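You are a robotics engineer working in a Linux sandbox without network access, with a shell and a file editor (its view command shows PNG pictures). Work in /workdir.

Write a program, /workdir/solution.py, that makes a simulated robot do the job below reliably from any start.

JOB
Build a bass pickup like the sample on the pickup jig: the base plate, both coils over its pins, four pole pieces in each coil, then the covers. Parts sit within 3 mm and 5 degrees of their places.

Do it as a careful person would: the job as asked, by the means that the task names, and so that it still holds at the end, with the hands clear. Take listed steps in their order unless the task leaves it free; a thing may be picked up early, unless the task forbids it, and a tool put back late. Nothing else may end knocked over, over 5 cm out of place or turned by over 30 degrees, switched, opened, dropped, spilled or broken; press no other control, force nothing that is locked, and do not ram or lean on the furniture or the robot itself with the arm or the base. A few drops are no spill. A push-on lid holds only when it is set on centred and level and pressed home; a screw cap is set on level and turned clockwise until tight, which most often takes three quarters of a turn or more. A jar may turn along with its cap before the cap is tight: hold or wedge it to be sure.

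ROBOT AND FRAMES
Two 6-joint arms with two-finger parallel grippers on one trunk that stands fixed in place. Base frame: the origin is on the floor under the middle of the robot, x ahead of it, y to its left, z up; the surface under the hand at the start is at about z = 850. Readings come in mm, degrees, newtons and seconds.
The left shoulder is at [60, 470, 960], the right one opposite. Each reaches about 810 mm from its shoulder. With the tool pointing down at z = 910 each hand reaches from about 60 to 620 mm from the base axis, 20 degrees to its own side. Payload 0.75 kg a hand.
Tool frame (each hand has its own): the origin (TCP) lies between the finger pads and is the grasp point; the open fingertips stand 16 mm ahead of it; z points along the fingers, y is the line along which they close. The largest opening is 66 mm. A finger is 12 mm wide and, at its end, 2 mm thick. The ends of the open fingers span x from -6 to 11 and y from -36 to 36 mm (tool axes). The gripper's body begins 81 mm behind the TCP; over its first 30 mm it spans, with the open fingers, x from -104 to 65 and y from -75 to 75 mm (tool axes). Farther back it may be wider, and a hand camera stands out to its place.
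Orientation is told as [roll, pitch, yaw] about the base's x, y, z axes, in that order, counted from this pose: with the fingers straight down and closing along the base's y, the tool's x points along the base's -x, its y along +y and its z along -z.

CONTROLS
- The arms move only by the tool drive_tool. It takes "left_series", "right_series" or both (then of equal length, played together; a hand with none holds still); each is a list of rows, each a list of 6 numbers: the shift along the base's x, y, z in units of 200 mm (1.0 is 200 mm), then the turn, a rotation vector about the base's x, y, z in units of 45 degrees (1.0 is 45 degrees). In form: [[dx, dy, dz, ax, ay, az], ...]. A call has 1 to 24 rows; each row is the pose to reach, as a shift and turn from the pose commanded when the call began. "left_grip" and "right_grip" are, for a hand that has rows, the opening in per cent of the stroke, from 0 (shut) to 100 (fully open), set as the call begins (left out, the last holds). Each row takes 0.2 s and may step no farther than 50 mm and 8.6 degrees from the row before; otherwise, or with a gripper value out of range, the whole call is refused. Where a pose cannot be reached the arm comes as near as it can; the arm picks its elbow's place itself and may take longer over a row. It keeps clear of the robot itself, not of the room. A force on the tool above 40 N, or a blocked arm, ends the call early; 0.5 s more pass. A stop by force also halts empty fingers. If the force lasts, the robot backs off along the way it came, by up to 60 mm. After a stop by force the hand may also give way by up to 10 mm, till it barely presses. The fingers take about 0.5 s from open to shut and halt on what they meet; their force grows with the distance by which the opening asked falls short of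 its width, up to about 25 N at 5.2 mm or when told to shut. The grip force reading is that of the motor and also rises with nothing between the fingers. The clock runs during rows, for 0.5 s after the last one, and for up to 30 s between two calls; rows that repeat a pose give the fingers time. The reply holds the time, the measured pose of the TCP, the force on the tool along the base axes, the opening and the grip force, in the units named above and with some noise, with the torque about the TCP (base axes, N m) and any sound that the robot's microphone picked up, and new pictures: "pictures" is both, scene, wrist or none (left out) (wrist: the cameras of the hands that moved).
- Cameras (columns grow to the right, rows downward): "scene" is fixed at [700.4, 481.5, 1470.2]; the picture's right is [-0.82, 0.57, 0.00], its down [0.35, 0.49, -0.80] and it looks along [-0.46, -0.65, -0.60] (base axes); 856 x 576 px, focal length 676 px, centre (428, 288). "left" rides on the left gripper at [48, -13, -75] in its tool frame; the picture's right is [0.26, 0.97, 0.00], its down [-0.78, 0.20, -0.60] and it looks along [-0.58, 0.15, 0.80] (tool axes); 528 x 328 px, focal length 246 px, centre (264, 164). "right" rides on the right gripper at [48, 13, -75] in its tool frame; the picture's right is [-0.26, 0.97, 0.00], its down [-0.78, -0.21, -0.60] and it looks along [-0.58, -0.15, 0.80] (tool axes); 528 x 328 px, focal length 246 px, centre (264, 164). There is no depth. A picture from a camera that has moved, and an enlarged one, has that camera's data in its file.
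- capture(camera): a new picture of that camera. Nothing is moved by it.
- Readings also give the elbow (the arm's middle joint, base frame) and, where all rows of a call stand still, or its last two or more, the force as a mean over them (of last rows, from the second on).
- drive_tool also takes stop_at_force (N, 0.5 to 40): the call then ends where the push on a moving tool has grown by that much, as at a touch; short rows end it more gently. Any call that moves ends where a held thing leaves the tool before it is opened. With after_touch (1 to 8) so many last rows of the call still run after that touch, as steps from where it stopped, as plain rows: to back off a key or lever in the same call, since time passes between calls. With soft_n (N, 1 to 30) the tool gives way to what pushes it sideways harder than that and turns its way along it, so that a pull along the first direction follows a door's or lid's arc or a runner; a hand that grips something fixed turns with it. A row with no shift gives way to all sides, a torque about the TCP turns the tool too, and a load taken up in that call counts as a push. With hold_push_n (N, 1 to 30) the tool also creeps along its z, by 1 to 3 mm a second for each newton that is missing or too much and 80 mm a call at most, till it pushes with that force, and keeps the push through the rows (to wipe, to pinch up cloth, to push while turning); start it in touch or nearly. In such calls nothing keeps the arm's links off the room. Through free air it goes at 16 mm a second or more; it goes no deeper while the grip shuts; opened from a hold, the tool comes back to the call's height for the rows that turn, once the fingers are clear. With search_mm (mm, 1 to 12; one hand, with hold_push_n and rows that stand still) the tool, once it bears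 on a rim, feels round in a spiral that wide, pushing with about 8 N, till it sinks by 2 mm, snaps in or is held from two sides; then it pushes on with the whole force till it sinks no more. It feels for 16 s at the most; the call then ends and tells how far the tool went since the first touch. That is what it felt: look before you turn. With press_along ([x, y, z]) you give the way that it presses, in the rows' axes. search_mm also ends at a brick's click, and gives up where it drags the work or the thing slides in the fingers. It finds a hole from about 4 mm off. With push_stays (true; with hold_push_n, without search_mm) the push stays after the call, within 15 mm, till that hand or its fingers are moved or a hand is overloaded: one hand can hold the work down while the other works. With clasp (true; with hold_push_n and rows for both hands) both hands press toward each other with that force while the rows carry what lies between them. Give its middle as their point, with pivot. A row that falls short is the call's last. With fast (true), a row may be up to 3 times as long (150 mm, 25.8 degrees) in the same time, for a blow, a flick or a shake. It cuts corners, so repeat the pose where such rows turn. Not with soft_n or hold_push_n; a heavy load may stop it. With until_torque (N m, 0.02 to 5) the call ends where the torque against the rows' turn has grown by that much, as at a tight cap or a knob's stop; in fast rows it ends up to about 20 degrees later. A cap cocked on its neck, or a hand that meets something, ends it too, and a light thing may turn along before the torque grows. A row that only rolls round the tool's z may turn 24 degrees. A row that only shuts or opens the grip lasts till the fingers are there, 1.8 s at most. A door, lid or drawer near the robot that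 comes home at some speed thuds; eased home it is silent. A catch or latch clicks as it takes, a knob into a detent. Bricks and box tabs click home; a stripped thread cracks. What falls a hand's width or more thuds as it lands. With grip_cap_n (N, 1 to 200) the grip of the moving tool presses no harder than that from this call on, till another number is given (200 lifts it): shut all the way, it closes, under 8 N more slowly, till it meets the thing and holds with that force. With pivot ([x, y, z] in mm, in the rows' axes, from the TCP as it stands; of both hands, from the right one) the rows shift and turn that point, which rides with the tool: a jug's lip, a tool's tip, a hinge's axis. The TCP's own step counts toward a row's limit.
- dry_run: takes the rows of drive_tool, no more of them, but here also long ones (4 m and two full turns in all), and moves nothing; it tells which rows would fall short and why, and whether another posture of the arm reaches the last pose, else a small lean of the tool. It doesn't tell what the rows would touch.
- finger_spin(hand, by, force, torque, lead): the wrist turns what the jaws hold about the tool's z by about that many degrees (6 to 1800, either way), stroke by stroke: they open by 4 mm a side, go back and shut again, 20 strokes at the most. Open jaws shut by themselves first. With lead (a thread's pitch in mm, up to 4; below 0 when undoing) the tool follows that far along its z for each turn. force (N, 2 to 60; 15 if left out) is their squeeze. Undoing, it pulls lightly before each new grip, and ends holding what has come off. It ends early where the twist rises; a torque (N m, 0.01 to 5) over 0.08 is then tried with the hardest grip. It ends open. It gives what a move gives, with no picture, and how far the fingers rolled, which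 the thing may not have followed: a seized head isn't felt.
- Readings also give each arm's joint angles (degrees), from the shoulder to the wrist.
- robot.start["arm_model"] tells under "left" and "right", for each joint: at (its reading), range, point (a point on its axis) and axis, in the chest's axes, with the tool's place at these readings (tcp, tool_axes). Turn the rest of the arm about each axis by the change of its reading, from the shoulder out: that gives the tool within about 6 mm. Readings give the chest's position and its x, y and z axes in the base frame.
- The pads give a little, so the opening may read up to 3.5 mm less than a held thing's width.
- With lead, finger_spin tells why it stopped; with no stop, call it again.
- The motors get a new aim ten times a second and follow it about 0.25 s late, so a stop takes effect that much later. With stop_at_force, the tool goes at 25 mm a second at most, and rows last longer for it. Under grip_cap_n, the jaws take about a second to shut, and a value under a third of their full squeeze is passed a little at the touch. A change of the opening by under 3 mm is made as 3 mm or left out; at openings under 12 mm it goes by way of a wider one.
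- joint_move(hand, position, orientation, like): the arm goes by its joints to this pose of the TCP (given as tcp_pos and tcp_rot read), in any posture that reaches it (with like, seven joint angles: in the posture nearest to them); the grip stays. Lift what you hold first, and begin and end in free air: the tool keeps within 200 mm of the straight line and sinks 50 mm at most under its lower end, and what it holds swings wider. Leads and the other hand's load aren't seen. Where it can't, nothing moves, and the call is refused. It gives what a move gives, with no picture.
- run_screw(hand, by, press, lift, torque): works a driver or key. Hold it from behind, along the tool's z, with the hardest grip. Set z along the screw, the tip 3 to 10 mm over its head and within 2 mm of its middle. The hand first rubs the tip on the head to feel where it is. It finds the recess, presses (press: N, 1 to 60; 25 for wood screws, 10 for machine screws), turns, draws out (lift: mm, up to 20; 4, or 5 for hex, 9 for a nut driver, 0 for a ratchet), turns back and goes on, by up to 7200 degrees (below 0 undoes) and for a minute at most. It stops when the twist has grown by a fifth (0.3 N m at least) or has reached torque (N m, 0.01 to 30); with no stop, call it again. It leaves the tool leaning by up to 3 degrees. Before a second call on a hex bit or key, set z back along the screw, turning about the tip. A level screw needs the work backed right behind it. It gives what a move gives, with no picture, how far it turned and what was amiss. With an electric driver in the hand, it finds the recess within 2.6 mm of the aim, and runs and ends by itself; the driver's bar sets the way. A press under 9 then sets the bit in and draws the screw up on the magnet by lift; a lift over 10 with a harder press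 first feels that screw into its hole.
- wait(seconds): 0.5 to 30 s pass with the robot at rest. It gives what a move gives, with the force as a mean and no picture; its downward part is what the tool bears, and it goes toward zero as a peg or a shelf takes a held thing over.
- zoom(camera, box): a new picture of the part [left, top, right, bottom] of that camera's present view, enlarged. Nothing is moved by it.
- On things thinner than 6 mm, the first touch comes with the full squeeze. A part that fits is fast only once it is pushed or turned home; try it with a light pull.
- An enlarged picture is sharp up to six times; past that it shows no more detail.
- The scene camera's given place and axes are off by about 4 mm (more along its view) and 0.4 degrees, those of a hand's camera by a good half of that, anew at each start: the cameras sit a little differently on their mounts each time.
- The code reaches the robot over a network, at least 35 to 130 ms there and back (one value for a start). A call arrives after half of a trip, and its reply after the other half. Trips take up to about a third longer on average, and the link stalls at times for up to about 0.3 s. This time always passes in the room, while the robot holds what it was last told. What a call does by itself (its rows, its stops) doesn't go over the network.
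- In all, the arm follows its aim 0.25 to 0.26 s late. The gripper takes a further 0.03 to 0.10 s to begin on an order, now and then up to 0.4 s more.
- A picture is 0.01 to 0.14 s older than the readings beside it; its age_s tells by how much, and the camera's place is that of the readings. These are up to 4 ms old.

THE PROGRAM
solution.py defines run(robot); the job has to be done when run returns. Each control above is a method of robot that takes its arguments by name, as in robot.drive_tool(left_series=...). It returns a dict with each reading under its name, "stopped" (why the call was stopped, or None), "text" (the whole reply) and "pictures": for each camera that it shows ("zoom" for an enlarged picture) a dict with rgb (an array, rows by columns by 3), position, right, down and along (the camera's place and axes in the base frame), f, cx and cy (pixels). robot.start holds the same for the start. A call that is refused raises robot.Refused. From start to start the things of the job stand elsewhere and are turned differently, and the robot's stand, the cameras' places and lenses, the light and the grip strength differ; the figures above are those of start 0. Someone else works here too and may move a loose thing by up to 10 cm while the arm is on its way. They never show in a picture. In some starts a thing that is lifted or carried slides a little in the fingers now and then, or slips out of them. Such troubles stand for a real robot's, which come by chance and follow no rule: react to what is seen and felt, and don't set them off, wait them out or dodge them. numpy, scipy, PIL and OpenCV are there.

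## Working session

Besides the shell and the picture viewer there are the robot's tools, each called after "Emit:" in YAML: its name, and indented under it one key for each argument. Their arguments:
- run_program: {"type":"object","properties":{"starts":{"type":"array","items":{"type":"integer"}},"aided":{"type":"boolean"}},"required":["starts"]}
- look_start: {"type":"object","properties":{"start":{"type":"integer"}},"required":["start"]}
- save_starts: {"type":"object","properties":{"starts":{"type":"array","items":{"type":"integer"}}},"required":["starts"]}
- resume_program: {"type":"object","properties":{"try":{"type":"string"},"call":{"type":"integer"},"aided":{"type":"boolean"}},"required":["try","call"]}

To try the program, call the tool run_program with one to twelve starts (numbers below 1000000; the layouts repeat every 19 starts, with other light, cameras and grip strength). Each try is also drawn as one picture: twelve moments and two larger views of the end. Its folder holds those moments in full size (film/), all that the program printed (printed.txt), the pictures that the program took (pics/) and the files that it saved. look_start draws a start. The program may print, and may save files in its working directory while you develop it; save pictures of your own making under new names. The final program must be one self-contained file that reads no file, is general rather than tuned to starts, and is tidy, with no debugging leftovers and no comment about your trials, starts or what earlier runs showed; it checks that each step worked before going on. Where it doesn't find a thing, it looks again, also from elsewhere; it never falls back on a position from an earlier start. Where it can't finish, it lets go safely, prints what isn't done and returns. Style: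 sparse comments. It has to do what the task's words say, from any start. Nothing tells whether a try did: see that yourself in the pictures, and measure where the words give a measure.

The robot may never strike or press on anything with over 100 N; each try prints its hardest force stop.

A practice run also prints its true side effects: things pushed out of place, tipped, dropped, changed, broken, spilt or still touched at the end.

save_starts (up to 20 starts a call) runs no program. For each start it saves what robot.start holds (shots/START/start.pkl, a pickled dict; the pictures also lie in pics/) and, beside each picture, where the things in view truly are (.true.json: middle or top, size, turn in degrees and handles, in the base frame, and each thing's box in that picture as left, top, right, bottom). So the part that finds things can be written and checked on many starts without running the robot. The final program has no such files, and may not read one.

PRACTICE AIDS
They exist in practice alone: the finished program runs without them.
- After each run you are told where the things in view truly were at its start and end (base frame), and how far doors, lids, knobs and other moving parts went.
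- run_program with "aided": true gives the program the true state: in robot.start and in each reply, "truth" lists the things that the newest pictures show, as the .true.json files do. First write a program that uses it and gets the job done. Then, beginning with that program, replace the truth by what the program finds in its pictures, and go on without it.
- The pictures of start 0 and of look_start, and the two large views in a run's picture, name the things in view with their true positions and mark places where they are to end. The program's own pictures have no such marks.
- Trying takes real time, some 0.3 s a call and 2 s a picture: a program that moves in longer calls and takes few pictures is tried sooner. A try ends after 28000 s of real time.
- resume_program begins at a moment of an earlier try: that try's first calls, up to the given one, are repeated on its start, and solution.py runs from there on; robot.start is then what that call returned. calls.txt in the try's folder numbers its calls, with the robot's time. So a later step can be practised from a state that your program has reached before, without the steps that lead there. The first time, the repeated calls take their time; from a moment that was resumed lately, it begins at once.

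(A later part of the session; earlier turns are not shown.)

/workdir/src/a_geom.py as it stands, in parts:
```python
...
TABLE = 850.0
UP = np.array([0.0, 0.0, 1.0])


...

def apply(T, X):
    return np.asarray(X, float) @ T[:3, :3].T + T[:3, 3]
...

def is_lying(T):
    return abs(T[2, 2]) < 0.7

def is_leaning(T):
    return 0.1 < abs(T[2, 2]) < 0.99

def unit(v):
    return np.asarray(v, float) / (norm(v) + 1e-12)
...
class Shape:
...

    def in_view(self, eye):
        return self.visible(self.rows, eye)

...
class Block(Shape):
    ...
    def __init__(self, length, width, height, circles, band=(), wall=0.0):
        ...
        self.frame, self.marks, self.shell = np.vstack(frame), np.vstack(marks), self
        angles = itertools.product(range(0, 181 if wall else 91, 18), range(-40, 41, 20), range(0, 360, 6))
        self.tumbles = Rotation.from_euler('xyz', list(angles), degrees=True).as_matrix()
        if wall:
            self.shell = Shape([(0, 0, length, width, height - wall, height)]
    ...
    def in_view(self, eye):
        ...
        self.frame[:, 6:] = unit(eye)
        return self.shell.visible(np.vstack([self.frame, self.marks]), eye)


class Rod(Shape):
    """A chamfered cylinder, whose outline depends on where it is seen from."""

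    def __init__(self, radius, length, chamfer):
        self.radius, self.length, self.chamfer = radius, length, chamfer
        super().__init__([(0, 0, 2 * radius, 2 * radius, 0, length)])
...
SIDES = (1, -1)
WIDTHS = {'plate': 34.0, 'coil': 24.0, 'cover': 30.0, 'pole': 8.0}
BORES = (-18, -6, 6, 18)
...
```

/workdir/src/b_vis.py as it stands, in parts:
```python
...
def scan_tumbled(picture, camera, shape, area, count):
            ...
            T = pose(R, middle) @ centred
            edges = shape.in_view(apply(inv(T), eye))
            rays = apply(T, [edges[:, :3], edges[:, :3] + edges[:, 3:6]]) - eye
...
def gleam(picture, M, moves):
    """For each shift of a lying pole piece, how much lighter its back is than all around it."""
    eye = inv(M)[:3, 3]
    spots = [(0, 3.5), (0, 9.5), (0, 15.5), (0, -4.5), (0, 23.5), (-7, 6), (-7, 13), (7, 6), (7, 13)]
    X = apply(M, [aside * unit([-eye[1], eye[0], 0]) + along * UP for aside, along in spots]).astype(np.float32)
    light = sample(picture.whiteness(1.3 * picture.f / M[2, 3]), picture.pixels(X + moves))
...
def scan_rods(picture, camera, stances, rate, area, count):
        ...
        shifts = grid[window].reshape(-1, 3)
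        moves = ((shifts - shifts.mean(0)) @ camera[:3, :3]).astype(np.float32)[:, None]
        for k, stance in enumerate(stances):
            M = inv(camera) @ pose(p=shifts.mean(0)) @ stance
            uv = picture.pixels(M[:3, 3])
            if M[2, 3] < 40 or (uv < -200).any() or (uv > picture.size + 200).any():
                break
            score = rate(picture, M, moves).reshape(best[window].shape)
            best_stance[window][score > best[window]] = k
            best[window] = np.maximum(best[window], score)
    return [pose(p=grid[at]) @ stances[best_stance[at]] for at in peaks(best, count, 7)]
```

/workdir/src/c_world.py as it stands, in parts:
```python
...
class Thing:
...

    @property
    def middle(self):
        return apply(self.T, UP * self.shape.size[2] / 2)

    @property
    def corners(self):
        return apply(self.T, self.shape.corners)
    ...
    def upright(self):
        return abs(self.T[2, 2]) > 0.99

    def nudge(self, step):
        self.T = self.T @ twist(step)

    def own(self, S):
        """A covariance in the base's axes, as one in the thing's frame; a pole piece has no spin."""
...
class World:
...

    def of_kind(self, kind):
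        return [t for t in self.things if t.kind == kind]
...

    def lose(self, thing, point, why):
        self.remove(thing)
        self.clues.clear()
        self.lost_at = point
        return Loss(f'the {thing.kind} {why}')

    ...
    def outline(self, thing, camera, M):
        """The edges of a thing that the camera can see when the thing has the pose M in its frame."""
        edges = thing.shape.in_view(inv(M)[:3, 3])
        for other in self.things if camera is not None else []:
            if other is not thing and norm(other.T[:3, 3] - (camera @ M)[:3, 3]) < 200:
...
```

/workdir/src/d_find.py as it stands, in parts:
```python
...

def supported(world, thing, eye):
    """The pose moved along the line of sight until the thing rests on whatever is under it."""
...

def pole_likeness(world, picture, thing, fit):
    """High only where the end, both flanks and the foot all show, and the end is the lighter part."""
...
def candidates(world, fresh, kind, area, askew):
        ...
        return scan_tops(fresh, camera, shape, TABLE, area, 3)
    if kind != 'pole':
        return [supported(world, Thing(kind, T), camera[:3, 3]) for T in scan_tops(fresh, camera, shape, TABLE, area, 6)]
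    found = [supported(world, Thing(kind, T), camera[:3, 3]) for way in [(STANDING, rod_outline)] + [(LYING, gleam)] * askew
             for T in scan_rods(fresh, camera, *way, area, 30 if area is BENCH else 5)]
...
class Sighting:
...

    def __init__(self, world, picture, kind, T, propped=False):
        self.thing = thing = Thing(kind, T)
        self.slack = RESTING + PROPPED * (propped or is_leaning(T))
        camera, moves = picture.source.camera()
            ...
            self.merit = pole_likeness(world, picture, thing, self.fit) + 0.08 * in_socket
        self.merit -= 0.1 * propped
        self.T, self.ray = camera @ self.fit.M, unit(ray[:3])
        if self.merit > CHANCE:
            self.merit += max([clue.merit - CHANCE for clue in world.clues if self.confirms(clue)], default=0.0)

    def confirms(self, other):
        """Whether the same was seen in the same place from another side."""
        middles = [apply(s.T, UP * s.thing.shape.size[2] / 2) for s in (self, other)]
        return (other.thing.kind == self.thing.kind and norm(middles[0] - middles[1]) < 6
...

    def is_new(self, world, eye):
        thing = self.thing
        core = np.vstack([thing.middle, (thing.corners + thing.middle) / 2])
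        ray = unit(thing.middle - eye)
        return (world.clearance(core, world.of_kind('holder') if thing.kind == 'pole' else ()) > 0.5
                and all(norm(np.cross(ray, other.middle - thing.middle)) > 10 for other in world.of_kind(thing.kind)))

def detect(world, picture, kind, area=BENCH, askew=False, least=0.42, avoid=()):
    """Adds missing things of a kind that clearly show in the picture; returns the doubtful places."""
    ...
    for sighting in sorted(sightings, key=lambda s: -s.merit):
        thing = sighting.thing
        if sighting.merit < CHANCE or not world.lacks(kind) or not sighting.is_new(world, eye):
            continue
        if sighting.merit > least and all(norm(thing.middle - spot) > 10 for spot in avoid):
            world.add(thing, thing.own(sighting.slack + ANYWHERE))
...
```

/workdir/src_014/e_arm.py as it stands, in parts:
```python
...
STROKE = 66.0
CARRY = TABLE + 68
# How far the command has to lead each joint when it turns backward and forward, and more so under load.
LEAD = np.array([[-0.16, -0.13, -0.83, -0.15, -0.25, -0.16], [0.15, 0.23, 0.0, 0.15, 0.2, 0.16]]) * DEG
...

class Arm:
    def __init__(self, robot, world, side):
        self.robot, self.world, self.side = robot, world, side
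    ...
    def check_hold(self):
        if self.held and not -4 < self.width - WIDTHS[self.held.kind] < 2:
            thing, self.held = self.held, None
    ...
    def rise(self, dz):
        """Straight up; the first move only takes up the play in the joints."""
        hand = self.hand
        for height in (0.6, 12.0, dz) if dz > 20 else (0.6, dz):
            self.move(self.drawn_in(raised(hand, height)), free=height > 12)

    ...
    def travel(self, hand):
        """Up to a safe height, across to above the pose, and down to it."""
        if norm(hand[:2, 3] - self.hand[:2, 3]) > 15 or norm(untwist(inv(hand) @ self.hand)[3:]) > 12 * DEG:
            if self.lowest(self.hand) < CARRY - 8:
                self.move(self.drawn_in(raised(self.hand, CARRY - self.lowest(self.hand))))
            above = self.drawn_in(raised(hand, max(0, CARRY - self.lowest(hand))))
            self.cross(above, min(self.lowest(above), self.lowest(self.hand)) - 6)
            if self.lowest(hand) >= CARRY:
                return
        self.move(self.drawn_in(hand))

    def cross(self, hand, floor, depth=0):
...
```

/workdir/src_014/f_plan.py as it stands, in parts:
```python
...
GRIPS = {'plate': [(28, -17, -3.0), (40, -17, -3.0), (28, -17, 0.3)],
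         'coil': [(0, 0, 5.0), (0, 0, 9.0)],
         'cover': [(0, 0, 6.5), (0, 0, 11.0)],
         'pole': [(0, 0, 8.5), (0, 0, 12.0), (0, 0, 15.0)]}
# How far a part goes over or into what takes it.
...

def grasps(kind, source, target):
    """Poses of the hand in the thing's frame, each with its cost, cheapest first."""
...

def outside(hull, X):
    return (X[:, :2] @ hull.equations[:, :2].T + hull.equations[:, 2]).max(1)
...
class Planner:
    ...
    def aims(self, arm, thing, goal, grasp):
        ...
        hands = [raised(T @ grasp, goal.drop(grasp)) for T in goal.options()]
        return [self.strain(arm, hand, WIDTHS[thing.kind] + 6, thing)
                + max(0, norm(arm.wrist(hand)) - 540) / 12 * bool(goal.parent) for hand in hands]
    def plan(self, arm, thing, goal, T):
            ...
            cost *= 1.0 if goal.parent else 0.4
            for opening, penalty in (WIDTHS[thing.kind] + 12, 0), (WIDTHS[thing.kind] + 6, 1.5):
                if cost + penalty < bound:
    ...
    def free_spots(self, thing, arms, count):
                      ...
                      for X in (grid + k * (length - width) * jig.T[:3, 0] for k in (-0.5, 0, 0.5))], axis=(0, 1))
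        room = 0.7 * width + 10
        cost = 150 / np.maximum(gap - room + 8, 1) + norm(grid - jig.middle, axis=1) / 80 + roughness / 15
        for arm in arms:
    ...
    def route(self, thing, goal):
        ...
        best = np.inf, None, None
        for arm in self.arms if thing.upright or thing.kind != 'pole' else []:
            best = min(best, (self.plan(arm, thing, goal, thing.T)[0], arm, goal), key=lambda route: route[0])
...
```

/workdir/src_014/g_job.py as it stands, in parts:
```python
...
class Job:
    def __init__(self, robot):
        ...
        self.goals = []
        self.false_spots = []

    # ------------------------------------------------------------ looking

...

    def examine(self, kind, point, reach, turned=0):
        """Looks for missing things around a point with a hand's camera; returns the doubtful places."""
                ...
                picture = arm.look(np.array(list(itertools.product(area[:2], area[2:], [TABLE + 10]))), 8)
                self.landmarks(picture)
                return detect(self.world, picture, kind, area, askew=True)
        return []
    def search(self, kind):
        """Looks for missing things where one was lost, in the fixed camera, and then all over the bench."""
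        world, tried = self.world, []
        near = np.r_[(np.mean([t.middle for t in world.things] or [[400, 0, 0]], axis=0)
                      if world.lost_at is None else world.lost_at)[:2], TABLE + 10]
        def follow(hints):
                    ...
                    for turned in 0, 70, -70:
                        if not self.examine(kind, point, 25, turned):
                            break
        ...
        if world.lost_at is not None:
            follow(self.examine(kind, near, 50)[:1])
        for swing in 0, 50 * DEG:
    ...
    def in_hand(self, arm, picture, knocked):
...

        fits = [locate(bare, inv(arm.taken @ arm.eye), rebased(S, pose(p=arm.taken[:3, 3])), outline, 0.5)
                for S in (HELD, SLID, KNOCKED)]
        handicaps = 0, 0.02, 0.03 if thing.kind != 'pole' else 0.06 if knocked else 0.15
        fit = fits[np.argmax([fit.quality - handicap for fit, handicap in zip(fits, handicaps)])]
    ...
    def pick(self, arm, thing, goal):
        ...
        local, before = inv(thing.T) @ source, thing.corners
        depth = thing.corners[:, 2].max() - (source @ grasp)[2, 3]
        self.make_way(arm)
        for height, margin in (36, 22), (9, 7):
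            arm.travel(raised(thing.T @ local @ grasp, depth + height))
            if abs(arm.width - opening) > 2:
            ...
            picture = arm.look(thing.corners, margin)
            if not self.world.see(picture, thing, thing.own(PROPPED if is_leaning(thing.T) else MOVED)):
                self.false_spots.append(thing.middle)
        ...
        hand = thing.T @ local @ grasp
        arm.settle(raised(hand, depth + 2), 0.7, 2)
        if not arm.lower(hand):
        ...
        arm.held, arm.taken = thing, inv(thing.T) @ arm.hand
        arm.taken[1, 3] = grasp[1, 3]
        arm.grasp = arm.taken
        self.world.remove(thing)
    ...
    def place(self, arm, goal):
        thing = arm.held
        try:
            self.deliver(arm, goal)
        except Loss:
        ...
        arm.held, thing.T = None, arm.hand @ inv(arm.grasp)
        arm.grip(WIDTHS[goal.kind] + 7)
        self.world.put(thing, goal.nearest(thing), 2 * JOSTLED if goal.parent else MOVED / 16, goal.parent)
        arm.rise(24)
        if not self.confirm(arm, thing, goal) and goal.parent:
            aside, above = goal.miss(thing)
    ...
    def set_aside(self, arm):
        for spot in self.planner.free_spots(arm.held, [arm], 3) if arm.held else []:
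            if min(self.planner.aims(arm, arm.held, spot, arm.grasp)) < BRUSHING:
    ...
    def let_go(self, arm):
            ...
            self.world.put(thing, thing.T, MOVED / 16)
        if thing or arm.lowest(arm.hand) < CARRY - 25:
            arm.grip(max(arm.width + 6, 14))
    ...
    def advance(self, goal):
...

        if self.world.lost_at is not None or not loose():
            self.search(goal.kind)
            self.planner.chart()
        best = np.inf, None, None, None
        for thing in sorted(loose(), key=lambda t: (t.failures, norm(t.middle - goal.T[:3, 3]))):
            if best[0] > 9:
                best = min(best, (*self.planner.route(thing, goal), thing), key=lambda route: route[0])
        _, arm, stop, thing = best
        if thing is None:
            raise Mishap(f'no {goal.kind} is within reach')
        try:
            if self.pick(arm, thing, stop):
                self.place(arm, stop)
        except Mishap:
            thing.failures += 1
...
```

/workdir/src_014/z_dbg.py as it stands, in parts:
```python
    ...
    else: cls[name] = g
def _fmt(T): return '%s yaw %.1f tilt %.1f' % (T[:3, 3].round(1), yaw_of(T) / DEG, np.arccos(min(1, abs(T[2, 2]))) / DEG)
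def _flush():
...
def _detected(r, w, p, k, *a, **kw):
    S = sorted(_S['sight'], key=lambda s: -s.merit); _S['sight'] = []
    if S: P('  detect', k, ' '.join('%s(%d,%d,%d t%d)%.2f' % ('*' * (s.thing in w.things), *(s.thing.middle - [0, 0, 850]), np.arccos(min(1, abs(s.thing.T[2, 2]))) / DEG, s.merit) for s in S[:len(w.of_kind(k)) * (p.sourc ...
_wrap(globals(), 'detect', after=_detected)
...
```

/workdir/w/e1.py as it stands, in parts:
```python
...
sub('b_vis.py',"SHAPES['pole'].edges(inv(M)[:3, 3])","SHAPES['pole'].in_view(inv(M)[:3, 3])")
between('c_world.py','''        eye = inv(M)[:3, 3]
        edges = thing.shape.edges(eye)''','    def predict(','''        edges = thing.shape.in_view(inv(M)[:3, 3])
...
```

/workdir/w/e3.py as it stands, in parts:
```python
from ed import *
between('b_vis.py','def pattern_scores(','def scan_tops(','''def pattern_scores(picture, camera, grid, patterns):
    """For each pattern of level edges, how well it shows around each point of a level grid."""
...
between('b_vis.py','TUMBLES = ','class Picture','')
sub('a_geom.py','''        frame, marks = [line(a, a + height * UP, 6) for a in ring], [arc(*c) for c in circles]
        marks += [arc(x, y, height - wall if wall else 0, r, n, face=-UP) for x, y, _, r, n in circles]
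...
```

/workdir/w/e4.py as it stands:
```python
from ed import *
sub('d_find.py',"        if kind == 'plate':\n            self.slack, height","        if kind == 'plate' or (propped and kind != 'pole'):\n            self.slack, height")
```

```bash
cd /workdir/w; cat > e5.py <<'EOF'
from ed import *
# ---- geometry
sub('a_geom.py','''def apply(T, X):''','''def withdrawn(hand, distance):
    """The hand moved upward in the plane between its fingers."""
    return pose(p=distance * unit(UP - hand[:3, 1] * hand[2, 1])) @ hand


def apply(T, X):''')
sub('a_geom.py','''def is_lying(T):''','''def top_side(T):
    """The frame's own direction that points up the most."""
    return np.sign(T[2, :3]) * (np.arange(3) == np.argmax(np.abs(T[2, :3])))


def is_askew(T):
    return np.abs(T[2, :3]).max() < 0.99


def is_lying(T):''')
sub('a_geom.py','''        angles = itertools.product(range(0, 181 if wall else 91, 18), range(-40, 41, 20), range(0, 360, 6))
        self.tumbles = Rotation.from_euler('xyz', list(angles), degrees=True).as_matrix()
''','''        tilts = [*itertools.product(range(0, 181 if wall else 91, 18), range(-40, 41, 20)), (0, 90)]
        self.tumbles = Rotation.from_euler('xyz', [(*t, yaw) for t in tilts for yaw in range(0, 360, 6)], degrees=True).as_matrix()
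''')
sub('a_geom.py','''        return self.shell.visible(np.vstack([self.frame, self.marks]), eye)
''','''        return self.shell.visible(np.vstack([self.frame, self.marks]), eye)

    def levelled(self, T):
        """The pose turned about the middle till a side is level, and set on z = 0 above the origin."""
        side = top_side(T)
        R = Rotation.align_vectors([UP], [T[:3, :3] @ side])[0].as_matrix() @ T[:3, :3]
        return pose(R, UP * abs(self.size @ side) / 2 - R[:, 2] * self.size[2] / 2)
''')
sub('a_geom.py',"WIDTHS = {","BLOCKS = ('coil', 'cover')\nWIDTHS = {")
# ---- memory
between('b_vis.py','''        moves = ((shifts - shifts.mean(0))''','''    return [pose(p=grid[at]) @ stances''','''        moves = ((shifts - shifts.mean(0)) @ camera[:3, :3]).astype(np.float32)[:, None]
        X = apply(inv(camera), shifts + (TABLE + 8) * UP)
        if X[:, 2].min() < 40 or not picture.shows(picture.pixels(X)).any():
            continue
        close = picture.around(picture.pixels(X), 24 * picture.f / X[:, 2].min())
        for k, stance in enumerate(stances):
            score = rate(close, inv(camera) @ pose(p=shifts.mean(0)) @ stance, moves).reshape(best[window].shape)
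            best_stance[window][score > best[window]] = k
            best[window] = np.maximum(best[window], score)
''')
# ---- world
sub('c_world.py','''        return abs(self.T[2, 2]) > 0.99
''','''        return (abs(self.T[2, 2]) if self.kind == 'pole' else self.T[2, 2]) > 0.99

    @property
    def tumbled(self):
        return self.kind in BLOCKS and top_side(self.T)[2] < 1
''')
sub('c_world.py','''    def of_kind(self, kind):''','''    @property
    def carry(self):
        """The height at which things pass over all the others."""
        return max([TABLE + 68] + [t.corners[:, 2].max() + 12 for t in self.things if t.tumbled])

    def of_kind(self, kind):''')
# ---- finding
sub('d_find.py','''    def __init__(self, world, picture, kind, T, propped=False):''','''    def __init__(self, world, picture, kind, T, askew, propped=False):''')
sub('d_find.py','''        self.merit -= 0.1 * propped
''','''        elif kind in BLOCKS and askew:
            self.merit -= 0.17 + 0.002 * max(0, 110 - self.fit.seen)
        self.merit -= propped * (0.04 if kind in BLOCKS else 0.1)
''')
between('d_find.py','''        middles = [apply(s.T''','''    def is_new(''','''        alike = self.T[:3, :3].T @ other.T[:3, :3]
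        turned = abs(alike[2, 2]) < 0.95 if self.thing.kind != 'cover' else alike[2, 2] < 0.95
        return (other.thing.kind == self.thing.kind and norm(self.middle - other.middle) < 6
                and not turned and self.ray @ other.ray < 0.97)

''')
sub('d_find.py','''        self.T, self.ray = camera @ self.fit.M, unit(ray[:3])
''','''        self.T, self.ray = camera @ self.fit.M, unit(ray[:3])
        self.middle = apply(self.T, UP * thing.shape.size[2] / 2)
''')
sub('d_find.py','''        thing = self.thing
        core = np.vstack([thing.middle, (thing.corners + thing.middle) / 2])
        ray = unit(thing.middle - eye)
''','''        thing = self.thing
        core = np.vstack([thing.middle, (thing.corners + thing.middle) / 2])
        ray = unit(thing.middle - eye)
''')
between('d_find.py','''def detect(world''','''        thing = sighting.thing
''','''def sightings(world, picture, kind, area, askew):
    """Guesses at things of a kind, best first."""
    fresh, camera, shape = unexplained(world, picture), picture.source.camera()[0], SHAPES[kind]
    found = []

    def guess(poses, propped=False):
        found.extend([Sighting(world, fresh if kind == 'pole' else picture, kind, T, askew, propped) for T in poses])
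        found.sort(key=lambda s: -s.merit)

    def rested(s):
        T = shape.levelled(s.T)
        ray = (camera[:3, 3] - s.middle) / (camera[:3, 3] - s.middle)[2]
        T = pose(p=s.middle + ray * (TABLE + abs(shape.size @ top_side(T)) / 2 - s.middle[2])
                 - UP * abs(shape.size @ top_side(T)) / 2) @ T
        return supported(world, Thing(kind, T), camera[:3, 3])

    guess(candidates(world, fresh, kind, area, askew))
    if askew and area is not BENCH:
        guess([s.thing.T for s in found[:4]], True)
        if kind in BLOCKS and found[0].merit < 0.44:
            guess(scan_tumbled(fresh, camera, shape, area, 48), True)
            guess([rested(s) for s in found[:8]])
    return found


def detect(world, picture, kind, area=BENCH, askew=False, least=0.42, avoid=()):
    """Adds missing things of a kind that clearly show in the picture; returns the doubtful places."""
    eye, hints = picture.source.camera()[0][:3, 3], []
    for sighting in sightings(world, picture, kind, area, askew) if world.lacks(kind) else []:
''')
EOF
python3 e5.py; cat > t43.py <<'EOF'
from t40 import *
groups=[list(range(i,i+3)) for i in range(0,len(D),3)]
sel=[g for g in groups if D[g[0]]['true']['tilt']>=4 or g[0] in (6,51)]
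for g in sel[int(sys.argv[1])::2]:
    clues=[]; line='%d %s t%d:'%(g[0],D[g[0]]['kind'],D[g[0]]['true']['tilt'])
    for i in g:
        d=D[i]; w,p=setup(d); w.clues=clues; k=d['kind']; t0=time.time()
        if i//3 in (3,7): w.members=[m for m in w.members if not(isinstance(m,Thing) and m.kind in BLOCKS and norm(m.middle-d['ref'][:3,3])<50)]
        COUNTS[k]=len(w.of_kind(k))+1; n=len(clues)
        h=detect(w,p,k,d['area'],True)
        if not w.lacks(k):
            t=w.of_kind(k)[-1]; line+='  FOUND err %.1f tilt %.0f (%.0fs)'%(err(k,t.T,d['ref']),np.arccos(t.T[2,2])/DEG,time.time()-t0); break
        line+='  hints %d'%len(h)+(' best %.2f e%.0f'%(clues[n].merit,err(k,clues[n].T,d['ref'])) if len(clues)>n else '')
    print(line,flush=True)
EOF
export OMP_NUM_THREADS=1 OPENBLAS_NUM_THREADS=1; (python3 t43.py 0 > o0.txt & python3 t43.py 1 > o1.txt; wait); cat o0.txt o1.txt | sort -n
```

```text
0 coil t4:  hints 0  hints 0  FOUND err 0.4 tilt 4 (12s)
6 coil t0:  FOUND err 0.4 tilt 0 (1s)
12 coil t90:  hints 1 best 0.36 e1  FOUND err 2.1 tilt 90 (12s)
15 coil t90:  hints 1 best 0.41 e1  FOUND err 1.5 tilt 90 (14s)
18 cover t90:  FOUND err 10.8 tilt 110 (20s)
21 coil t180:  FOUND err 0.5 tilt 0 (1s)
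24 coil t180:  FOUND err 0.8 tilt 0 (1s)
27 cover t41:  FOUND err 0.3 tilt 40 (20s)
30 cover t165:  FOUND err 0.1 tilt 164 (20s)
33 coil t4:  hints 1 best 0.40 e0  hints 0  hints 0
36 cover t170:  hints 1 best 0.41 e1  FOUND err 0.1 tilt 169 (20s)
39 cover t180:  FOUND err 0.9 tilt 180 (18s)
42 coil t180:  FOUND err 1.3 tilt 0 (1s)
48 cover t180:  FOUND err 0.4 tilt 180 (22s)
51 coil t0:  hints 1 best 0.42 e0  FOUND err 0.2 tilt 0 (1s)
57 cover t156:  FOUND err 0.1 tilt 156 (20s)
63 coil t6:  hints 0  hints 0  FOUND err 0.2 tilt 6 (12s)
69 cover t149:  hints 2 best 0.42 e0  FOUND err 0.0 tilt 149 (20s)
72 coil t180:  FOUND err 0.4 tilt 0 (1s)
75 coil t166:  hints 0  FOUND err 1.3 tilt 14 (13s)
78 coil t30:  hints 1 best 0.27 e1  hints 1 best 0.29 e2  hints 1 best 0.41 e1
```

```bash
cd /workdir/w; cat > e6.py <<'EOF'
from ed import *
between('a_geom.py','''    def in_view(self, eye):
        if unit(eye)[2] > 0.4:''','''class Rod(''','''    def all_in_view(self, eye):
        self.frame[:, 6:] = unit(eye)
        return self.shell.visible(np.vstack([self.frame, self.marks]), eye)


''')
sub('b_vis.py','edges = shape.in_view(apply(inv(T), eye))','edges = shape.all_in_view(apply(inv(T), eye))')
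sub('c_world.py','''        edges = thing.shape.in_view(inv(M)[:3, 3])
''','''        eye = inv(M)[:3, 3]
        edges = thing.shape.all_in_view(eye) if thing.kind in BLOCKS and not thing.upright else thing.shape.in_view(eye)
''')
sub('c_world.py','''    def nudge(self, step):
        self.T = self.T @ twist(step)

    def own(''','''    def levelled(self):
        """The pose turned about the middle till a side is level."""
        R = Rotation.align_vectors([UP], [self.T[:3, :3] @ top_side(self.T)])[0].as_matrix()
        return pose(R, self.middle - R @ self.middle) @ self.T

    def nudge(self, step):
        self.T = self.T @ twist(step)

    def own(''')
between('d_find.py','def supported(','def pole_likeness(','''def supported(world, kind, T, eye):
    """The pose moved along the line of sight until the thing rests on the table or on whatever is under it."""
    thing = Thing(kind, T)
    ray = (eye - thing.middle) / (eye - thing.middle)[2]
    drop = ray * (TABLE - thing.corners[:, 2].min())
    heights = np.arange(45.0, 0.0, -1.0)
    feet = np.r_[(thing.middle + drop)[:2], TABLE - 0.5] + heights[:, None] * ray
    inside = np.any([np.zeros(len(feet), bool)] + [t.distance(feet) < 0 for t in world.things if t.kind != 'pole'], axis=0)
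    return pose(p=drop + ray * heights[inside].max(initial=0.0)) @ T


''')
sub('d_find.py',"supported(world, Thing(kind, T), camera[:3, 3]) for T in scan_tops","supported(world, kind, T, camera[:3, 3]) for T in scan_tops")
sub('d_find.py',"supported(world, Thing(kind, T), camera[:3, 3]) for way","supported(world, kind, T, camera[:3, 3]) for way")
between('d_find.py','''        self.T, self.ray = camera @ self.fit.M''','''    def is_new(''','''        self.T, self.ray = camera @ self.fit.M, unit(ray[:3])
        if propped and kind != 'pole':
            thing.T = self.T

    def confirms(self, other):
        """Whether the same was seen in the same place from another side."""
        middles = [apply(s.T, UP * s.thing.shape.size[2] / 2) for s in (self, other)]
        alike = self.T[:3, 2] @ other.T[:3, 2]
        return (other.thing.kind == self.thing.kind and norm(middles[0] - middles[1]) < 6 and self.ray @ other.ray < 0.97
                and (alike if self.thing.kind == 'cover' else abs(alike)) > 0.95)

''')
between('d_find.py','''def sightings(world''','''        thing = sighting.thing
''','''def sightings(world, picture, kind, area, askew):
    """Guesses at things of a kind, best first."""
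    fresh, camera = unexplained(world, picture), picture.source.camera()[0]
    eye, found = camera[:3, 3], []

    def guess(poses, propped=False):
        found.extend([Sighting(world, fresh if kind == 'pole' else picture, kind, T, askew, propped) for T in poses])
        found.sort(key=lambda s: -s.merit)
        return [s for s in found if s.merit > CHANCE and s.is_new(world, eye)]

    best = guess(candidates(world, fresh, kind, area, askew))
    if not askew or area is BENCH:
        return best
    best = guess([s.thing.T for s in found[:4]], True)
    if kind not in BLOCKS:
        return best
    if not best or best[0].merit < 0.44:
        best = guess(scan_tumbled(fresh, camera, SHAPES[kind], area, 48), True)
        best = guess([supported(world, kind, s.thing.levelled(), eye) for s in best[:8]])
    return [s for k, s in enumerate(best) if all(norm(s.thing.middle - other.thing.middle) > 30 for other in best[:k])]


def detect(world, picture, kind, area=BENCH, askew=False, least=0.42, avoid=()):
    """Adds missing things of a kind that clearly show in the picture; returns the doubtful places."""
    eye, hints = picture.source.camera()[0][:3, 3], []
    found = sightings(world, picture, kind, area, askew) if world.lacks(kind) else []
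    for sighting in found:
        chance = CHANCE / 2 if kind in BLOCKS and askew else CHANCE
        sighting.merit += max([clue.merit - chance for clue in world.clues if sighting.confirms(clue)], default=0.0)
    for sighting in sorted(found, key=lambda s: -s.merit):
''')
sub('d_find.py',"        if sighting.merit < CHANCE or not world.lacks(kind) or","        if not world.lacks(kind) or")
EOF
python3 e6.py; export OMP_NUM_THREADS=1 OPENBLAS_NUM_THREADS=1; (python3 t43.py 0 > o0.txt & python3 t43.py 1 > o1.txt; wait); cat o0.txt o1.txt | sort -n
```

```text
0 coil t4:  FOUND err 0.2 tilt 4 (1s)
6 coil t0:  FOUND err 0.4 tilt 0 (1s)
12 coil t90:  hints 1 best 0.36 e1  hints 1 best 0.38 e1  FOUND err 2.4 tilt 90 (13s)
15 coil t90:  hints 1 best 0.41 e1  FOUND err 1.5 tilt 90 (13s)
18 cover t90:  FOUND err 10.8 tilt 110 (20s)
21 coil t180:  FOUND err 0.5 tilt 0 (1s)
24 coil t180:  FOUND err 0.8 tilt 0 (1s)
27 cover t41:  FOUND err 0.3 tilt 40 (21s)
30 cover t165:  FOUND err 0.0 tilt 164 (20s)
33 coil t4:  FOUND err 0.2 tilt 3 (13s)
36 cover t170:  FOUND err 0.1 tilt 169 (22s)
39 cover t180:  FOUND err 0.9 tilt 180 (19s)
42 coil t180:  FOUND err 1.3 tilt 0 (1s)
48 cover t180:  FOUND err 0.4 tilt 180 (22s)
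51 coil t0:  hints 1 best 0.42 e0  FOUND err 0.2 tilt 0 (12s)
57 cover t156:  FOUND err 0.0 tilt 156 (21s)
63 coil t6:  FOUND err 0.7 tilt 6 (1s)
69 cover t149:  hints 1 best 0.42 e0  FOUND err 0.0 tilt 149 (22s)
72 coil t180:  FOUND err 0.4 tilt 0 (1s)
75 coil t166:  FOUND err 0.3 tilt 13 (1s)
78 coil t30:  hints 1 best 0.31 e3  hints 1 best 0.29 e2  FOUND err 2.9 tilt 29 (14s)
```

```bash
cd /workdir/w; cat > e7.py <<'EOF'
from ed import *
sub('d_find.py','''    return [s for k, s in enumerate(best) if all(norm(s.thing.middle - other.thing.middle) > 30 for other in best[:k])]
''','''    return [s for s in best if all(s.merit > rival.merit - 0.1 or norm(s.thing.middle - rival.thing.middle) > 30 for rival in best)]
''')
sub('d_find.py','''        chance = CHANCE / 2 if kind in BLOCKS and askew else CHANCE
        sighting.merit += max([clue.merit - chance for clue in world.clues if sighting.confirms(clue)], default=0.0)
''','''        chance = CHANCE / 2 if kind in BLOCKS and askew else CHANCE
        backing = max([clue.merit - chance for clue in world.clues if sighting.confirms(clue)], default=0.0)
        sighting.merit += backing
        sighting.sure = sighting.merit > least and (backing or not sighting.thing.tumbled)
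''')
sub('d_find.py',"        if sighting.merit > least and all(","        if sighting.sure and all(")
EOF
python3 e7.py; export OMP_NUM_THREADS=1 OPENBLAS_NUM_THREADS=1; (python3 t43.py 0 > o0.txt & python3 t43.py 1 > o1.txt; wait); cat o0.txt o1.txt | sort -n | grep -v 'coil t180\|coil t[046]:'; python3 t35.py 015_start2 | tail -3
```

```text
12 coil t90:  hints 1 best 0.36 e1  FOUND err 2.1 tilt 90 (15s)
15 coil t90:  hints 1 best 0.41 e1  FOUND err 1.5 tilt 90 (15s)
18 cover t90:  hints 1 best 0.45 e11  FOUND err 99.0 tilt 90 (23s)
27 cover t41:  FOUND err 0.3 tilt 40 (29s)
30 cover t165:  hints 2 best 0.46 e0  FOUND err 0.0 tilt 165 (17s)
36 cover t170:  hints 1 best 0.42 e1  FOUND err 0.1 tilt 170 (21s)
39 cover t180:  hints 3 best 0.51 e0  FOUND err 0.9 tilt 180 (18s)
48 cover t180:  hints 3 best 0.48 e0  FOUND err 0.3 tilt 180 (19s)
57 cover t156:  hints 2 best 0.44 e0  FOUND err 0.1 tilt 156 (19s)
69 cover t149:  hints 1 best 0.42 e0  FOUND err 0.0 tilt 149 (22s)
75 coil t166:  FOUND err 0.3 tilt 13 (1s)
78 coil t30:  hints 1 best 0.31 e3  hints 1 best 0.29 e2  FOUND err 2.9 tilt 29 (13s)
coil (1728, 2568, 3) rss 131 peak 257 []
pole (1728, 2568, 3) rss 144 peak 257 []
end 122
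```

```bash
cd /workdir/w; cat > e8.py <<'EOF'
from ed import *
# ---- arm
sub('e_arm.py','CARRY = TABLE + 68\n','')
sub('e_arm.py',"self.width - WIDTHS[self.held.kind] < 2","self.width - span(self.held.kind, self.taken) < 2")
sub('e_arm.py','''class Arm:
''','''def span(kind, grasp):
    """How wide a part is between the fingers."""
    return WIDTHS[kind] if abs(grasp[1, 1]) > 0.7 else SHAPES[kind].size[2]


class Arm:
''')
sub('e_arm.py','''        """Straight up; the first move only takes up the play in the joints."""''','''        """Straight out; the first move only takes up the play in the joints."""''')
sub('e_arm.py',"self.move(self.drawn_in(raised(hand, height)), free=height > 12)","self.move(self.drawn_in(withdrawn(hand, height)), free=height > 12)")
between('e_arm.py','''        if norm(hand[:2, 3] - self.hand[:2, 3]) > 15''','''        self.move(self.drawn_in(hand))''','''        if norm(hand[:2, 3] - self.hand[:2, 3]) > 15 or norm(untwist(inv(hand) @ self.hand)[3:]) > 12 * DEG:
            carry = self.world.carry
            if self.lowest(self.hand) < carry - 8:
                self.move(self.drawn_in(raised(self.hand, carry - self.lowest(self.hand))))
            above = self.drawn_in(raised(hand, max(0, carry - self.lowest(hand))))
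            self.cross(above, min(self.lowest(above), self.lowest(self.hand)) - 6)
            if self.lowest(hand) >= carry:
                return
''')
# ---- planning
sub('f_plan.py',"""         'coil': [(0, 0, 5.0), (0, 0, 9.0)],
         'cover': [(0, 0, 6.5), (0, 0, 11.0)],
""","""         'coil': [(0, 0, 5.0), (0, 0, 9.0), (18, 0, 8.0), (-18, 0, 8.0)],
         'cover': [(0, 0, 6.5), (0, 0, 11.0), (20, 0, 10.0), (-20, 0, 10.0)],
""")
between('f_plan.py','def grasps(','''    found = []
''','''def turning_grasps(size, up, then):
    """Grasps of a block that has one side up, and is to have that or a neighbouring side up."""
    ahead = then if up @ then == 0 else UP if up[0] else ALONG
    frame = pose(np.stack([ahead, np.cross(up, ahead), up], 1), UP * size[2] / 2)
    length, width, height = np.abs(size @ frame[:3, :3]) / 2
    if up @ then < 0 or width > 20:
        return []
    if up @ then == 0:
        ways = [((max(length - 10, 0), 0, max(height - 9, 0)), lean, abs(lean - 45) / 10) for lean in (45, 38, 52, 32, 58)]
    else:
        ways = [((x * length, 0, height - depth), lean, 3 * abs(x) + 12 / depth + abs(lean) / 6)
                for x in (0, 0.55, -0.55) for depth in (9, 5) for lean in (0, 20, -20)]
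    return sorted([(frame @ pose(turn([0, lean * DEG, 0]) @ DOWN, point) @ S, cost)
                   for point, lean, cost in ways for S in HALF_TURN], key=lambda grasp: grasp[1])


def grasps(kind, source, target):
    """Poses of the hand in the thing's frame, each with its cost, cheapest first."""
    if kind in BLOCKS and top_side(source)[2] + top_side(target)[2] < 2:
        return turning_grasps(SHAPES[kind].size, top_side(source), top_side(target))
    if is_lying(target):
        return [(pose(turn([0, lean * DEG, 0]) @ DOWN, (-2.0 * np.sign(lean), 0, 9.5)), abs(abs(lean) - 90) / 6)
                for lean in (90, -90, 78, -78, 102, -102)]
''')
sub('f_plan.py','''    if kind != 'pole':
        return [T @ S for S in HALF_TURN]
    ends''','''    if kind != 'pole':
        return [T @ S for S in HALF_TURN] if top_side(T)[2] else [T]
    ends''')
sub('f_plan.py','''def outside(hull''','''def stances(kind, side):
    """Poses of a part that rests above the origin with the given side up, turned all ways."""
    size = SHAPES[kind].size
    R = np.stack([np.roll(side, 1), np.cross(side, np.roll(side, 1)), side])
    return [S @ pose(R, UP * abs(size @ side) / 2 - R[:, 2] * size[2] / 2) for S in ALL_ROUND[::3]]


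def outside(hull''')
sub('a_geom.py',"UP = np.array([0.0, 0.0, 1.0])\n","ALONG, _, UP = np.eye(3)\n")
sub('f_plan.py',"return [self.strain(arm, hand, WIDTHS[thing.kind] + 6, thing)","return [self.strain(arm, hand, span(thing.kind, grasp) + 6, thing)")
sub('f_plan.py',"in (WIDTHS[thing.kind] + 12, 0), (WIDTHS[thing.kind] + 6, 1.5):","in (span(thing.kind, grasp) + 12, 0), (span(thing.kind, grasp) + 6, 1.5):")
sub('f_plan.py',"        room = 0.7 * width + 10\n","        room = max(0.7 * width, 0.5 * length * thing.tumbled) + 10\n")
between('f_plan.py',"        for arm in self.arms if thing.upright or thing.kind != 'pole' else []:",None,'''        for arm in [] if thing.tumbled or (thing.kind == 'pole' and not thing.upright) else self.arms:
            best = min(best, (self.plan(arm, thing, goal, thing.T)[0], arm, goal), key=lambda route: route[0])
        for first, second in itertools.product(self.arms, repeat=2) if best[0] > 5 else []:
            for spot in self.free_spots(thing, (first, second), 4):
                cost = 3 + self.plan(second, thing, goal, spot.T)[0] if best[0] > 6 else np.inf
                if cost < best[0]:
                    best = min(best, (cost + self.plan(first, thing, spot, thing.T)[0], first, spot), key=lambda route: route[0])
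        return self.turn_over(thing) if np.isinf(best[0]) else best

    def turn_over(self, thing):
        """A route that puts a fallen part down where and how it can be righted; a block goes by way of its end."""
        ladder, upright = [], [np.eye(4)]
        if thing.tumbled:
            on_end = stances(thing.kind, ALONG) + stances(thing.kind, -ALONG)
            ladder = [(on_end, upright), (stances(thing.kind, top_side(thing.T)), on_end[::2])]
        elif thing.kind == 'pole' and is_lying(thing.T):
            ladder = [(stances('pole', ALONG), upright)]
        for (now, later), first, second in itertools.product(ladder, self.arms, self.arms):
            for spot, stance in itertools.product(self.free_spots(thing, (first, second), 3), now):
                laid = Goal(thing.kind, spot.T @ stance)
                cost = self.plan(first, thing, laid, thing.T)[0]
                if cost < BRUSHING and any(self.plan(second, thing, Goal(thing.kind, spot.T @ T), laid.T)[0] < 8 for T in later):
                    return 10 + cost, first, laid
        return np.inf, None, None
''')
# ---- job
sub('g_job.py',"        self.false_spots = []\n","        self.false_spots = []\n        self.slants = itertools.cycle((0, 25, -25))\n")
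sub('g_job.py','''                self.landmarks(picture)
                return detect(''','''                self.recheck(picture, set(self.world.things) - set(self.landmarks(picture)))
                return detect(''')
sub('g_job.py','''    def examine(self''','''    def recheck(self, picture, things):
        """Forgets loose blocks that ought to show and do not, as a falling part may have knocked them away."""
        for thing in things if self.world.lost_at is not None else []:
            if (thing.kind in BLOCKS and not thing.placed and norm((thing.middle - self.world.lost_at)[:2]) < 60
                    and not self.world.see(picture, thing, thing.own(MOVED))):
                self.world.remove(thing)

    def examine(self''')
sub('g_job.py',"        world, tried = self.world, []\n","        world, tried, slant = self.world, [], next(self.slants)\n")
sub('g_job.py',"if not self.examine(kind, point, 25, turned):","if not self.examine(kind, point, 25, turned + slant):")
sub('g_job.py',"follow(self.examine(kind, near, 50)[:1])","follow(self.examine(kind, near, 50, slant - 35)[:1])")
sub('g_job.py','''        fits = [locate(bare, inv(arm.taken @ arm.eye), rebased(S, pose(p=arm.taken[:3, 3])), outline, 0.5)
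                for S in (HELD, SLID, KNOCKED)]
''','''        across = np.abs(arm.taken[:3, 1].round())
        pads = pose(np.stack([ALONG, across, np.cross(ALONG, across)], 1), arm.taken[:3, 3])
        fits = [locate(bare, inv(arm.taken @ arm.eye), rebased(S, pads), outline, 0.5) for S in (HELD, SLID, KNOCKED)]
''')
sub('g_job.py',"        depth = thing.corners[:, 2].max() - (source @ grasp)[2, 3]\n","        out = (withdrawn(source @ grasp, 1) - source @ grasp)[:3, 3]\n        depth = ((thing.corners - (source @ grasp)[:3, 3]) @ out).max()\n")
sub('g_job.py',"arm.travel(raised(thing.T @ local @ grasp, depth + height))","arm.travel(withdrawn(thing.T @ local @ grasp, depth + height))")
sub('g_job.py',"PROPPED if is_leaning(thing.T) else MOVED","PROPPED if is_askew(thing.T) else MOVED")
sub('g_job.py',"arm.settle(raised(hand, depth + 2), 0.7, 2)","arm.settle(withdrawn(hand, depth + 2), 0.7, 2)")
sub('g_job.py',"        arm.taken[1, 3] = grasp[1, 3]\n","        arm.taken[:3, 3] += grasp[:3, 1] * (grasp[:3, 1] @ (grasp - arm.taken)[:3, 3])\n")
sub('g_job.py','''        arm.grip(WIDTHS[goal.kind] + 7)
        self.world.put(thing, goal.nearest(thing), 2 * JOSTLED if goal.parent else MOVED / 16, goal.parent)
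        arm.rise(24)
        if not self.confirm''','''        arm.grip(span(goal.kind, arm.taken) + 7)
        self.world.put(thing, goal.nearest(thing), 2 * JOSTLED if goal.parent else MOVED / 16, goal.parent)
        arm.rise(24)
        if tumbled:
            arm.rise(20)
            self.world.lose(thing, thing.middle, 'has to be seen anew')
        elif not self.confirm''')
sub('g_job.py','''        thing = arm.held
        try:
            self.deliver''','''        thing, tumbled = arm.held, arm.held.tumbled
        try:
            self.deliver''')
sub('g_job.py','''        for spot in self.planner.free_spots(arm.held, [arm], 3) if arm.held else []:''','''        for spot in self.planner.free_spots(arm.held, [arm], 3) if arm.held and not arm.held.tumbled else []:''')
sub('g_job.py',"arm.lowest(arm.hand) < CARRY - 25","arm.lowest(arm.hand) < self.world.carry - 25")
between('g_job.py','''        best = np.inf, None, None, None
''','''        try:
            if self.pick''','''        best = np.inf, None, None, None
        for thing in sorted(loose(), key=lambda t: (not in_the_way(t), t.failures, norm(t.middle - goal.T[:3, 3]))):
            if best[0] > 9:
                cost, arm, stop = self.planner.route(thing, goal)
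                best = min(best, (cost - 100 * in_the_way(thing), arm, stop, thing), key=lambda route: route[0])
        _, arm, stop, thing = best
        if thing is None:
            for thing in loose():
                self.world.lose(thing, thing.middle, 'has to be seen anew')
            raise Mishap(f'no {goal.kind} is within reach')
''')
sub('g_job.py','''        if self.world.lost_at is not None or not loose():''','''        def in_the_way(thing):
            return thing.tumbled or self.world.of_kind('jig')[0].distance((thing.middle * [1, 1, 0] + TABLE * UP)[None])[0] < 10

        if self.world.lost_at is not None or not loose():''')
sub('d_find.py',"PROPPED * (propped or is_leaning(T))","PROPPED * (propped or is_askew(T))")
between('a_geom.py','def is_leaning(T):','def unit(','')
EOF
python3 e8.py; grep -n 'is_leaning\|CARRY\|WIDTHS\|LYING' ../src/*.py
```

```text
../src/a_geom.py:213:WIDTHS = {'plate': 34.0, 'coil': 24.0, 'cover': 30.0, 'pole': 8.0}
../src/d_find.py:10:LYING = [flat(0, 0, TABLE + 4, yaw) @ pose(turn([0, np.pi / 2, 0])) @ pose(p=-9.5 * UP)
../src/d_find.py:87:    found = [supported(world, kind, T, camera[:3, 3]) for way in [(STANDING, rod_outline)] + [(LYING, gleam)] * askew
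../src/e_arm.py:41:    return WIDTHS[kind] if abs(grasp[1, 1]) > 0.7 else SHAPES[kind].size[2]
../src/g_job.py:234:        arm.grip(WIDTHS[thing.kind] + 12)
```

```bash
cd /workdir/w; cat > e9.py <<'EOF'
from ed import *
sub('c_world.py','''    def lose(self, thing, point, why):
        self.remove(thing)
        self.clues.clear()
        self.lost_at = point
''','''    def forget(self, thing, point):
        """Drops what is known of a thing, which is then looked for around the point."""
        self.remove(thing)
        self.clues.clear()
        self.lost_at = point

    def lose(self, thing, point, why):
        self.forget(thing, point)
''')
sub('g_job.py','''            arm.rise(20)
            self.world.lose(thing, thing.middle, 'has to be seen anew')''','''            arm.rise(20)
            self.world.forget(thing, thing.middle)''')
sub('g_job.py',"                self.world.lose(thing, thing.middle, 'has to be seen anew')","                self.world.forget(thing, thing.middle)")
sub('g_job.py',"self.recheck(picture, set(self.world.things) - set(self.landmarks(picture)))","self.recheck(picture, self.landmarks(picture))")
between('g_job.py','    def recheck(','    def examine(','''    def recheck(self, picture, seen):
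        """Drops the loose blocks near a lost part that do not show, as its fall may have knocked them away."""
        world = self.world
        for thing in [t for t in world.things if t.kind in BLOCKS and not t.placed and t not in seen]:
            if (world.lost_at is not None and norm((thing.middle - world.lost_at)[:2]) < 60
                    and not world.see(picture, thing, thing.own(MOVED))):
                world.remove(thing)

''')
sub('z_dbg.py',"np.arccos(min(1, abs(s.thing.T[2, 2])))","np.arccos(np.clip(s.thing.T[2, 2], -1, 1))")
sub('z_dbg.py',"np.arccos(min(1, abs(T[2, 2])))","np.arccos(np.clip(T[2, 2], -1, 1))")
EOF
python3 e9.py; sed -i 's/flat(p\[0\], p\[1\], CARRY,/flat(p[0], p[1], TABLE + 68,/' exp_drop.py; cat > exp_inject.py <<'EOF'

class _Abort(Exception): pass
_left = dict(plate=1, coil=2, cover=2, pole=0); _rng = {}; _cool = dict(k=0)
_approach = Job.approach
def _inject(job, arm, goal):
    rng = _rng.setdefault(0, np.random.default_rng(int(abs(job.arms[0].q.sum()) * 1e6)))
    k = goal.kind
    if goal.parent and _left[k] and (k != 'plate' or rng.random() < 0.5):
        _left[k] -= 1
        parallel = rng.random() < 0.45 and k != 'plate'
        try: _drop(job, arm, rng, parallel, 0)
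        finally:
            r = arm.robot.wait(seconds=1.5)
            if any('SOUND' in l and 'thud' in l for l in _S['lines'][-5:]): raise _Abort('fell through')
    _left['plate'] = 0
    return _approach(job, arm, goal)
Job.approach = _inject
def _build(job):
    job.prepare()
    plate, = job.fill([Goal('plate', flat(0, 0, 20), job.world.of_kind('jig')[0])])
    coils = job.fill([Goal('coil', flat(30 * s, -17 * s, 3), plate) for s in SIDES])
    job.fill([Goal('cover', np.eye(4), coil) for coil in coils])
Job.build = _build
def _true(r, j, k, p, *a):
    if j.world.lost_at is not None and _S['truth']:
        t = [t for t in _S['truth'] if k in t['name'] and 'rest' not in t['name'] and 'holder' not in t['name']]
        if t: t = min(t, key=lambda t: norm((p - t['centre'])[:2])); P('  TRUE', t['centre'], 'yaw', t['yaw'], 'tilt', t['tilt'])
_wrap(Job, 'examine', after=_true)
EOF
cat > t44.py <<'EOF'
from t40 import *
import pickle
class R: pass
run='015_start13'
L=pickle.load(open(f'/workdir/runs/{run}/log.pkl','rb'))
for i in (12,18,27,30,36,39,48,57,69,78):
    d=D[i]; w,p=setup(d); r=R(); r.start=dict(L[0][2]); r.start['pictures']=r.start['cams']
    arms=[Arm(r,w,s) for s in ('right','left')]; pl=Planner(w,arms); pl.chart(); pl.roughness=np.zeros(ground_grid(BENCH,0,2).shape[:2])
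    k=d['kind']; t=w.add(Thing(k,d['ref']),RESTING); goal=Goal(k,flat(30,-17,3),w.of_kind('plate')[0]); s='%d %s:'%(i,k)
    for step in range(5):
        t0=time.time(); c,arm,stop=pl.route(t,goal)
        if arm is None: s+=' INF %.0fs'%(time.time()-t0); break
        _,g,src,op=pl.plan(arm,t,stop,t.T); h=src@g
        s+='  [%s %.1f %s lean %.0f roll %.0f -> %s %.0fs]'%(top_side(t.T).astype(int),c,arm.side[0],np.arccos(-h[2,2])/DEG,np.arcsin(h[2,1])/DEG,'goal' if stop is goal else stop.T[:2,3].round(),time.time()-t0)
        if stop is goal: break
        t.T=stop.T
    print(s,flush=True)
EOF
export OMP_NUM_THREADS=1 OPENBLAS_NUM_THREADS=1; python3 t44.py
```

```text
12 coil: INF 2s
18 cover:  [[ 0 -1  0] 12.6 r lean 39 roll 1 -> [ 474. -402.] 1s]  [[1 0 0] 3.8 r lean 52 roll 0 -> [ 468. -396.] 1s]  [[0 0 1] 0.2 r lean 0 roll 0 -> goal 0s]
27 cover: INF 1s
30 cover: INF 2s
36 cover: INF 2s
39 cover: INF 2s
48 cover: INF 2s
57 cover: INF 1s
69 cover: INF 2s
78 coil:  [[0 0 1] 1.7 r lean 31 roll 31 -> goal 0s]
```

```bash
cd /workdir/w; cat > t45.py <<'EOF'
from t40 import *
class R: pass
L=pickle.load(open(f'/workdir/runs/015_start13/log.pkl','rb'))
for i in (12,27,30,36,39,48,57,69):
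    d=D[i]; w,p=setup(d); r=R(); r.start=dict(L[0][2]); r.start['pictures']=r.start['cams']
    arms=[Arm(r,w,s) for s in ('right','left')]; pl=Planner(w,arms); pl.chart(); pl.roughness=np.zeros(ground_grid(BENCH,0,2).shape[:2])
    k=d['kind']; t=w.add(Thing(k,d['ref']),RESTING); up=top_side(t.T)
    print(i,k,up,t.middle.round(),'spots',[[s.T[:2,3].round().tolist() for s in pl.free_spots(t,[a],3)] for a in arms[:1]])
    for then in up,ALONG:
        G=grasps(k,t.T,stances(k,then)[0])
        print('   ',then,len(G),[np.round(sorted(min(pl.strain(a,s@g,span(k,g)+6,t) for s in twins(k,t.T)) for g,c in G)[:4],1) for a in arms])
EOF
export OMP_NUM_THREADS=1 OPENBLAS_NUM_THREADS=1; python3 t45.py
```

```text
12 coil [-0. -1.  0.] [ 457. -242.  861.] spots [[]]
    [-0. -1.  0.] 36 [array([0.1, 0.1, 0.1, 0.1]), array([inf, inf, inf, inf])]
    [1. 0. 0.] 10 [array([0.7, 0.9, 1. , 1.9]), array([inf, inf, inf, inf])]
27 cover [-0. -0.  1.] [364.  -3. 871.] spots [[[308.0, -252.0]]]
    [-0. -0.  1.] 44 [array([inf, inf, inf, inf]), array([1.9, 1.9, 1.9, 1.9])]
    [1. 0. 0.] 10 [array([2.9, 4. , inf, inf]), array([2. , 2. , 2.2, 2.2])]
30 cover [ 0.  0. -1.] [ 321. -249.  867.] spots [[]]
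    [ 0.  0. -1.] 36 [array([0.6, 0.6, 0.6, 0.6]), array([inf, inf, inf, inf])]
    [1. 0. 0.] 10 [array([0.6, 0.6, 0.7, 0.7]), array([inf, inf, inf, inf])]
36 cover [ 0. -0. -1.] [364. -49. 870.] spots [[]]
    [ 0. -0. -1.] 36 [array([0.4, 0.4, 0.4, 0.4]), array([0.3, 0.3, 0.4, 0.4])]
    [1. 0. 0.] 10 [array([0.4, 0.4, 0.4, 0.4]), array([0.3, 0.3, 0.3, 0.4])]
39 cover [ 0.  0. -1.] [ 528. -362.  857.] spots [[]]
    [ 0.  0. -1.] 36 [array([inf, inf, inf, inf]), array([inf, inf, inf, inf])]
    [1. 0. 0.] 10 [array([inf, inf, inf, inf]), array([inf, inf, inf, inf])]
48 cover [-0.  0. -1.] [ 409. -196.  858.] spots [[]]
    [-0.  0. -1.] 36 [array([0.1, 0.1, 0.1, 0.1]), array([inf, inf, inf, inf])]
    [1. 0. 0.] 10 [array([inf, inf, inf, inf]), array([inf, inf, inf, inf])]
57 cover [-0. -0. -1.] [ 413. -288.  863.] spots [[]]
    [-0. -0. -1.] 36 [array([1.3, 1.3, 1.3, 1.3]), array([inf, inf, inf, inf])]
    [1. 0. 0.] 10 [array([inf, inf, inf, inf]), array([inf, inf, inf, inf])]
69 cover [-0.  0. -1.] [377. -23. 865.] spots [[]]
    [-0.  0. -1.] 36 [array([1.7, 1.7, 1.7, 1.7]), array([1.7, 1.7, 1.7, 1.7])]
    [1. 0. 0.] 10 [array([1.9, 1.9, inf, inf]), array([1.7, 1.7, inf, inf])]
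```

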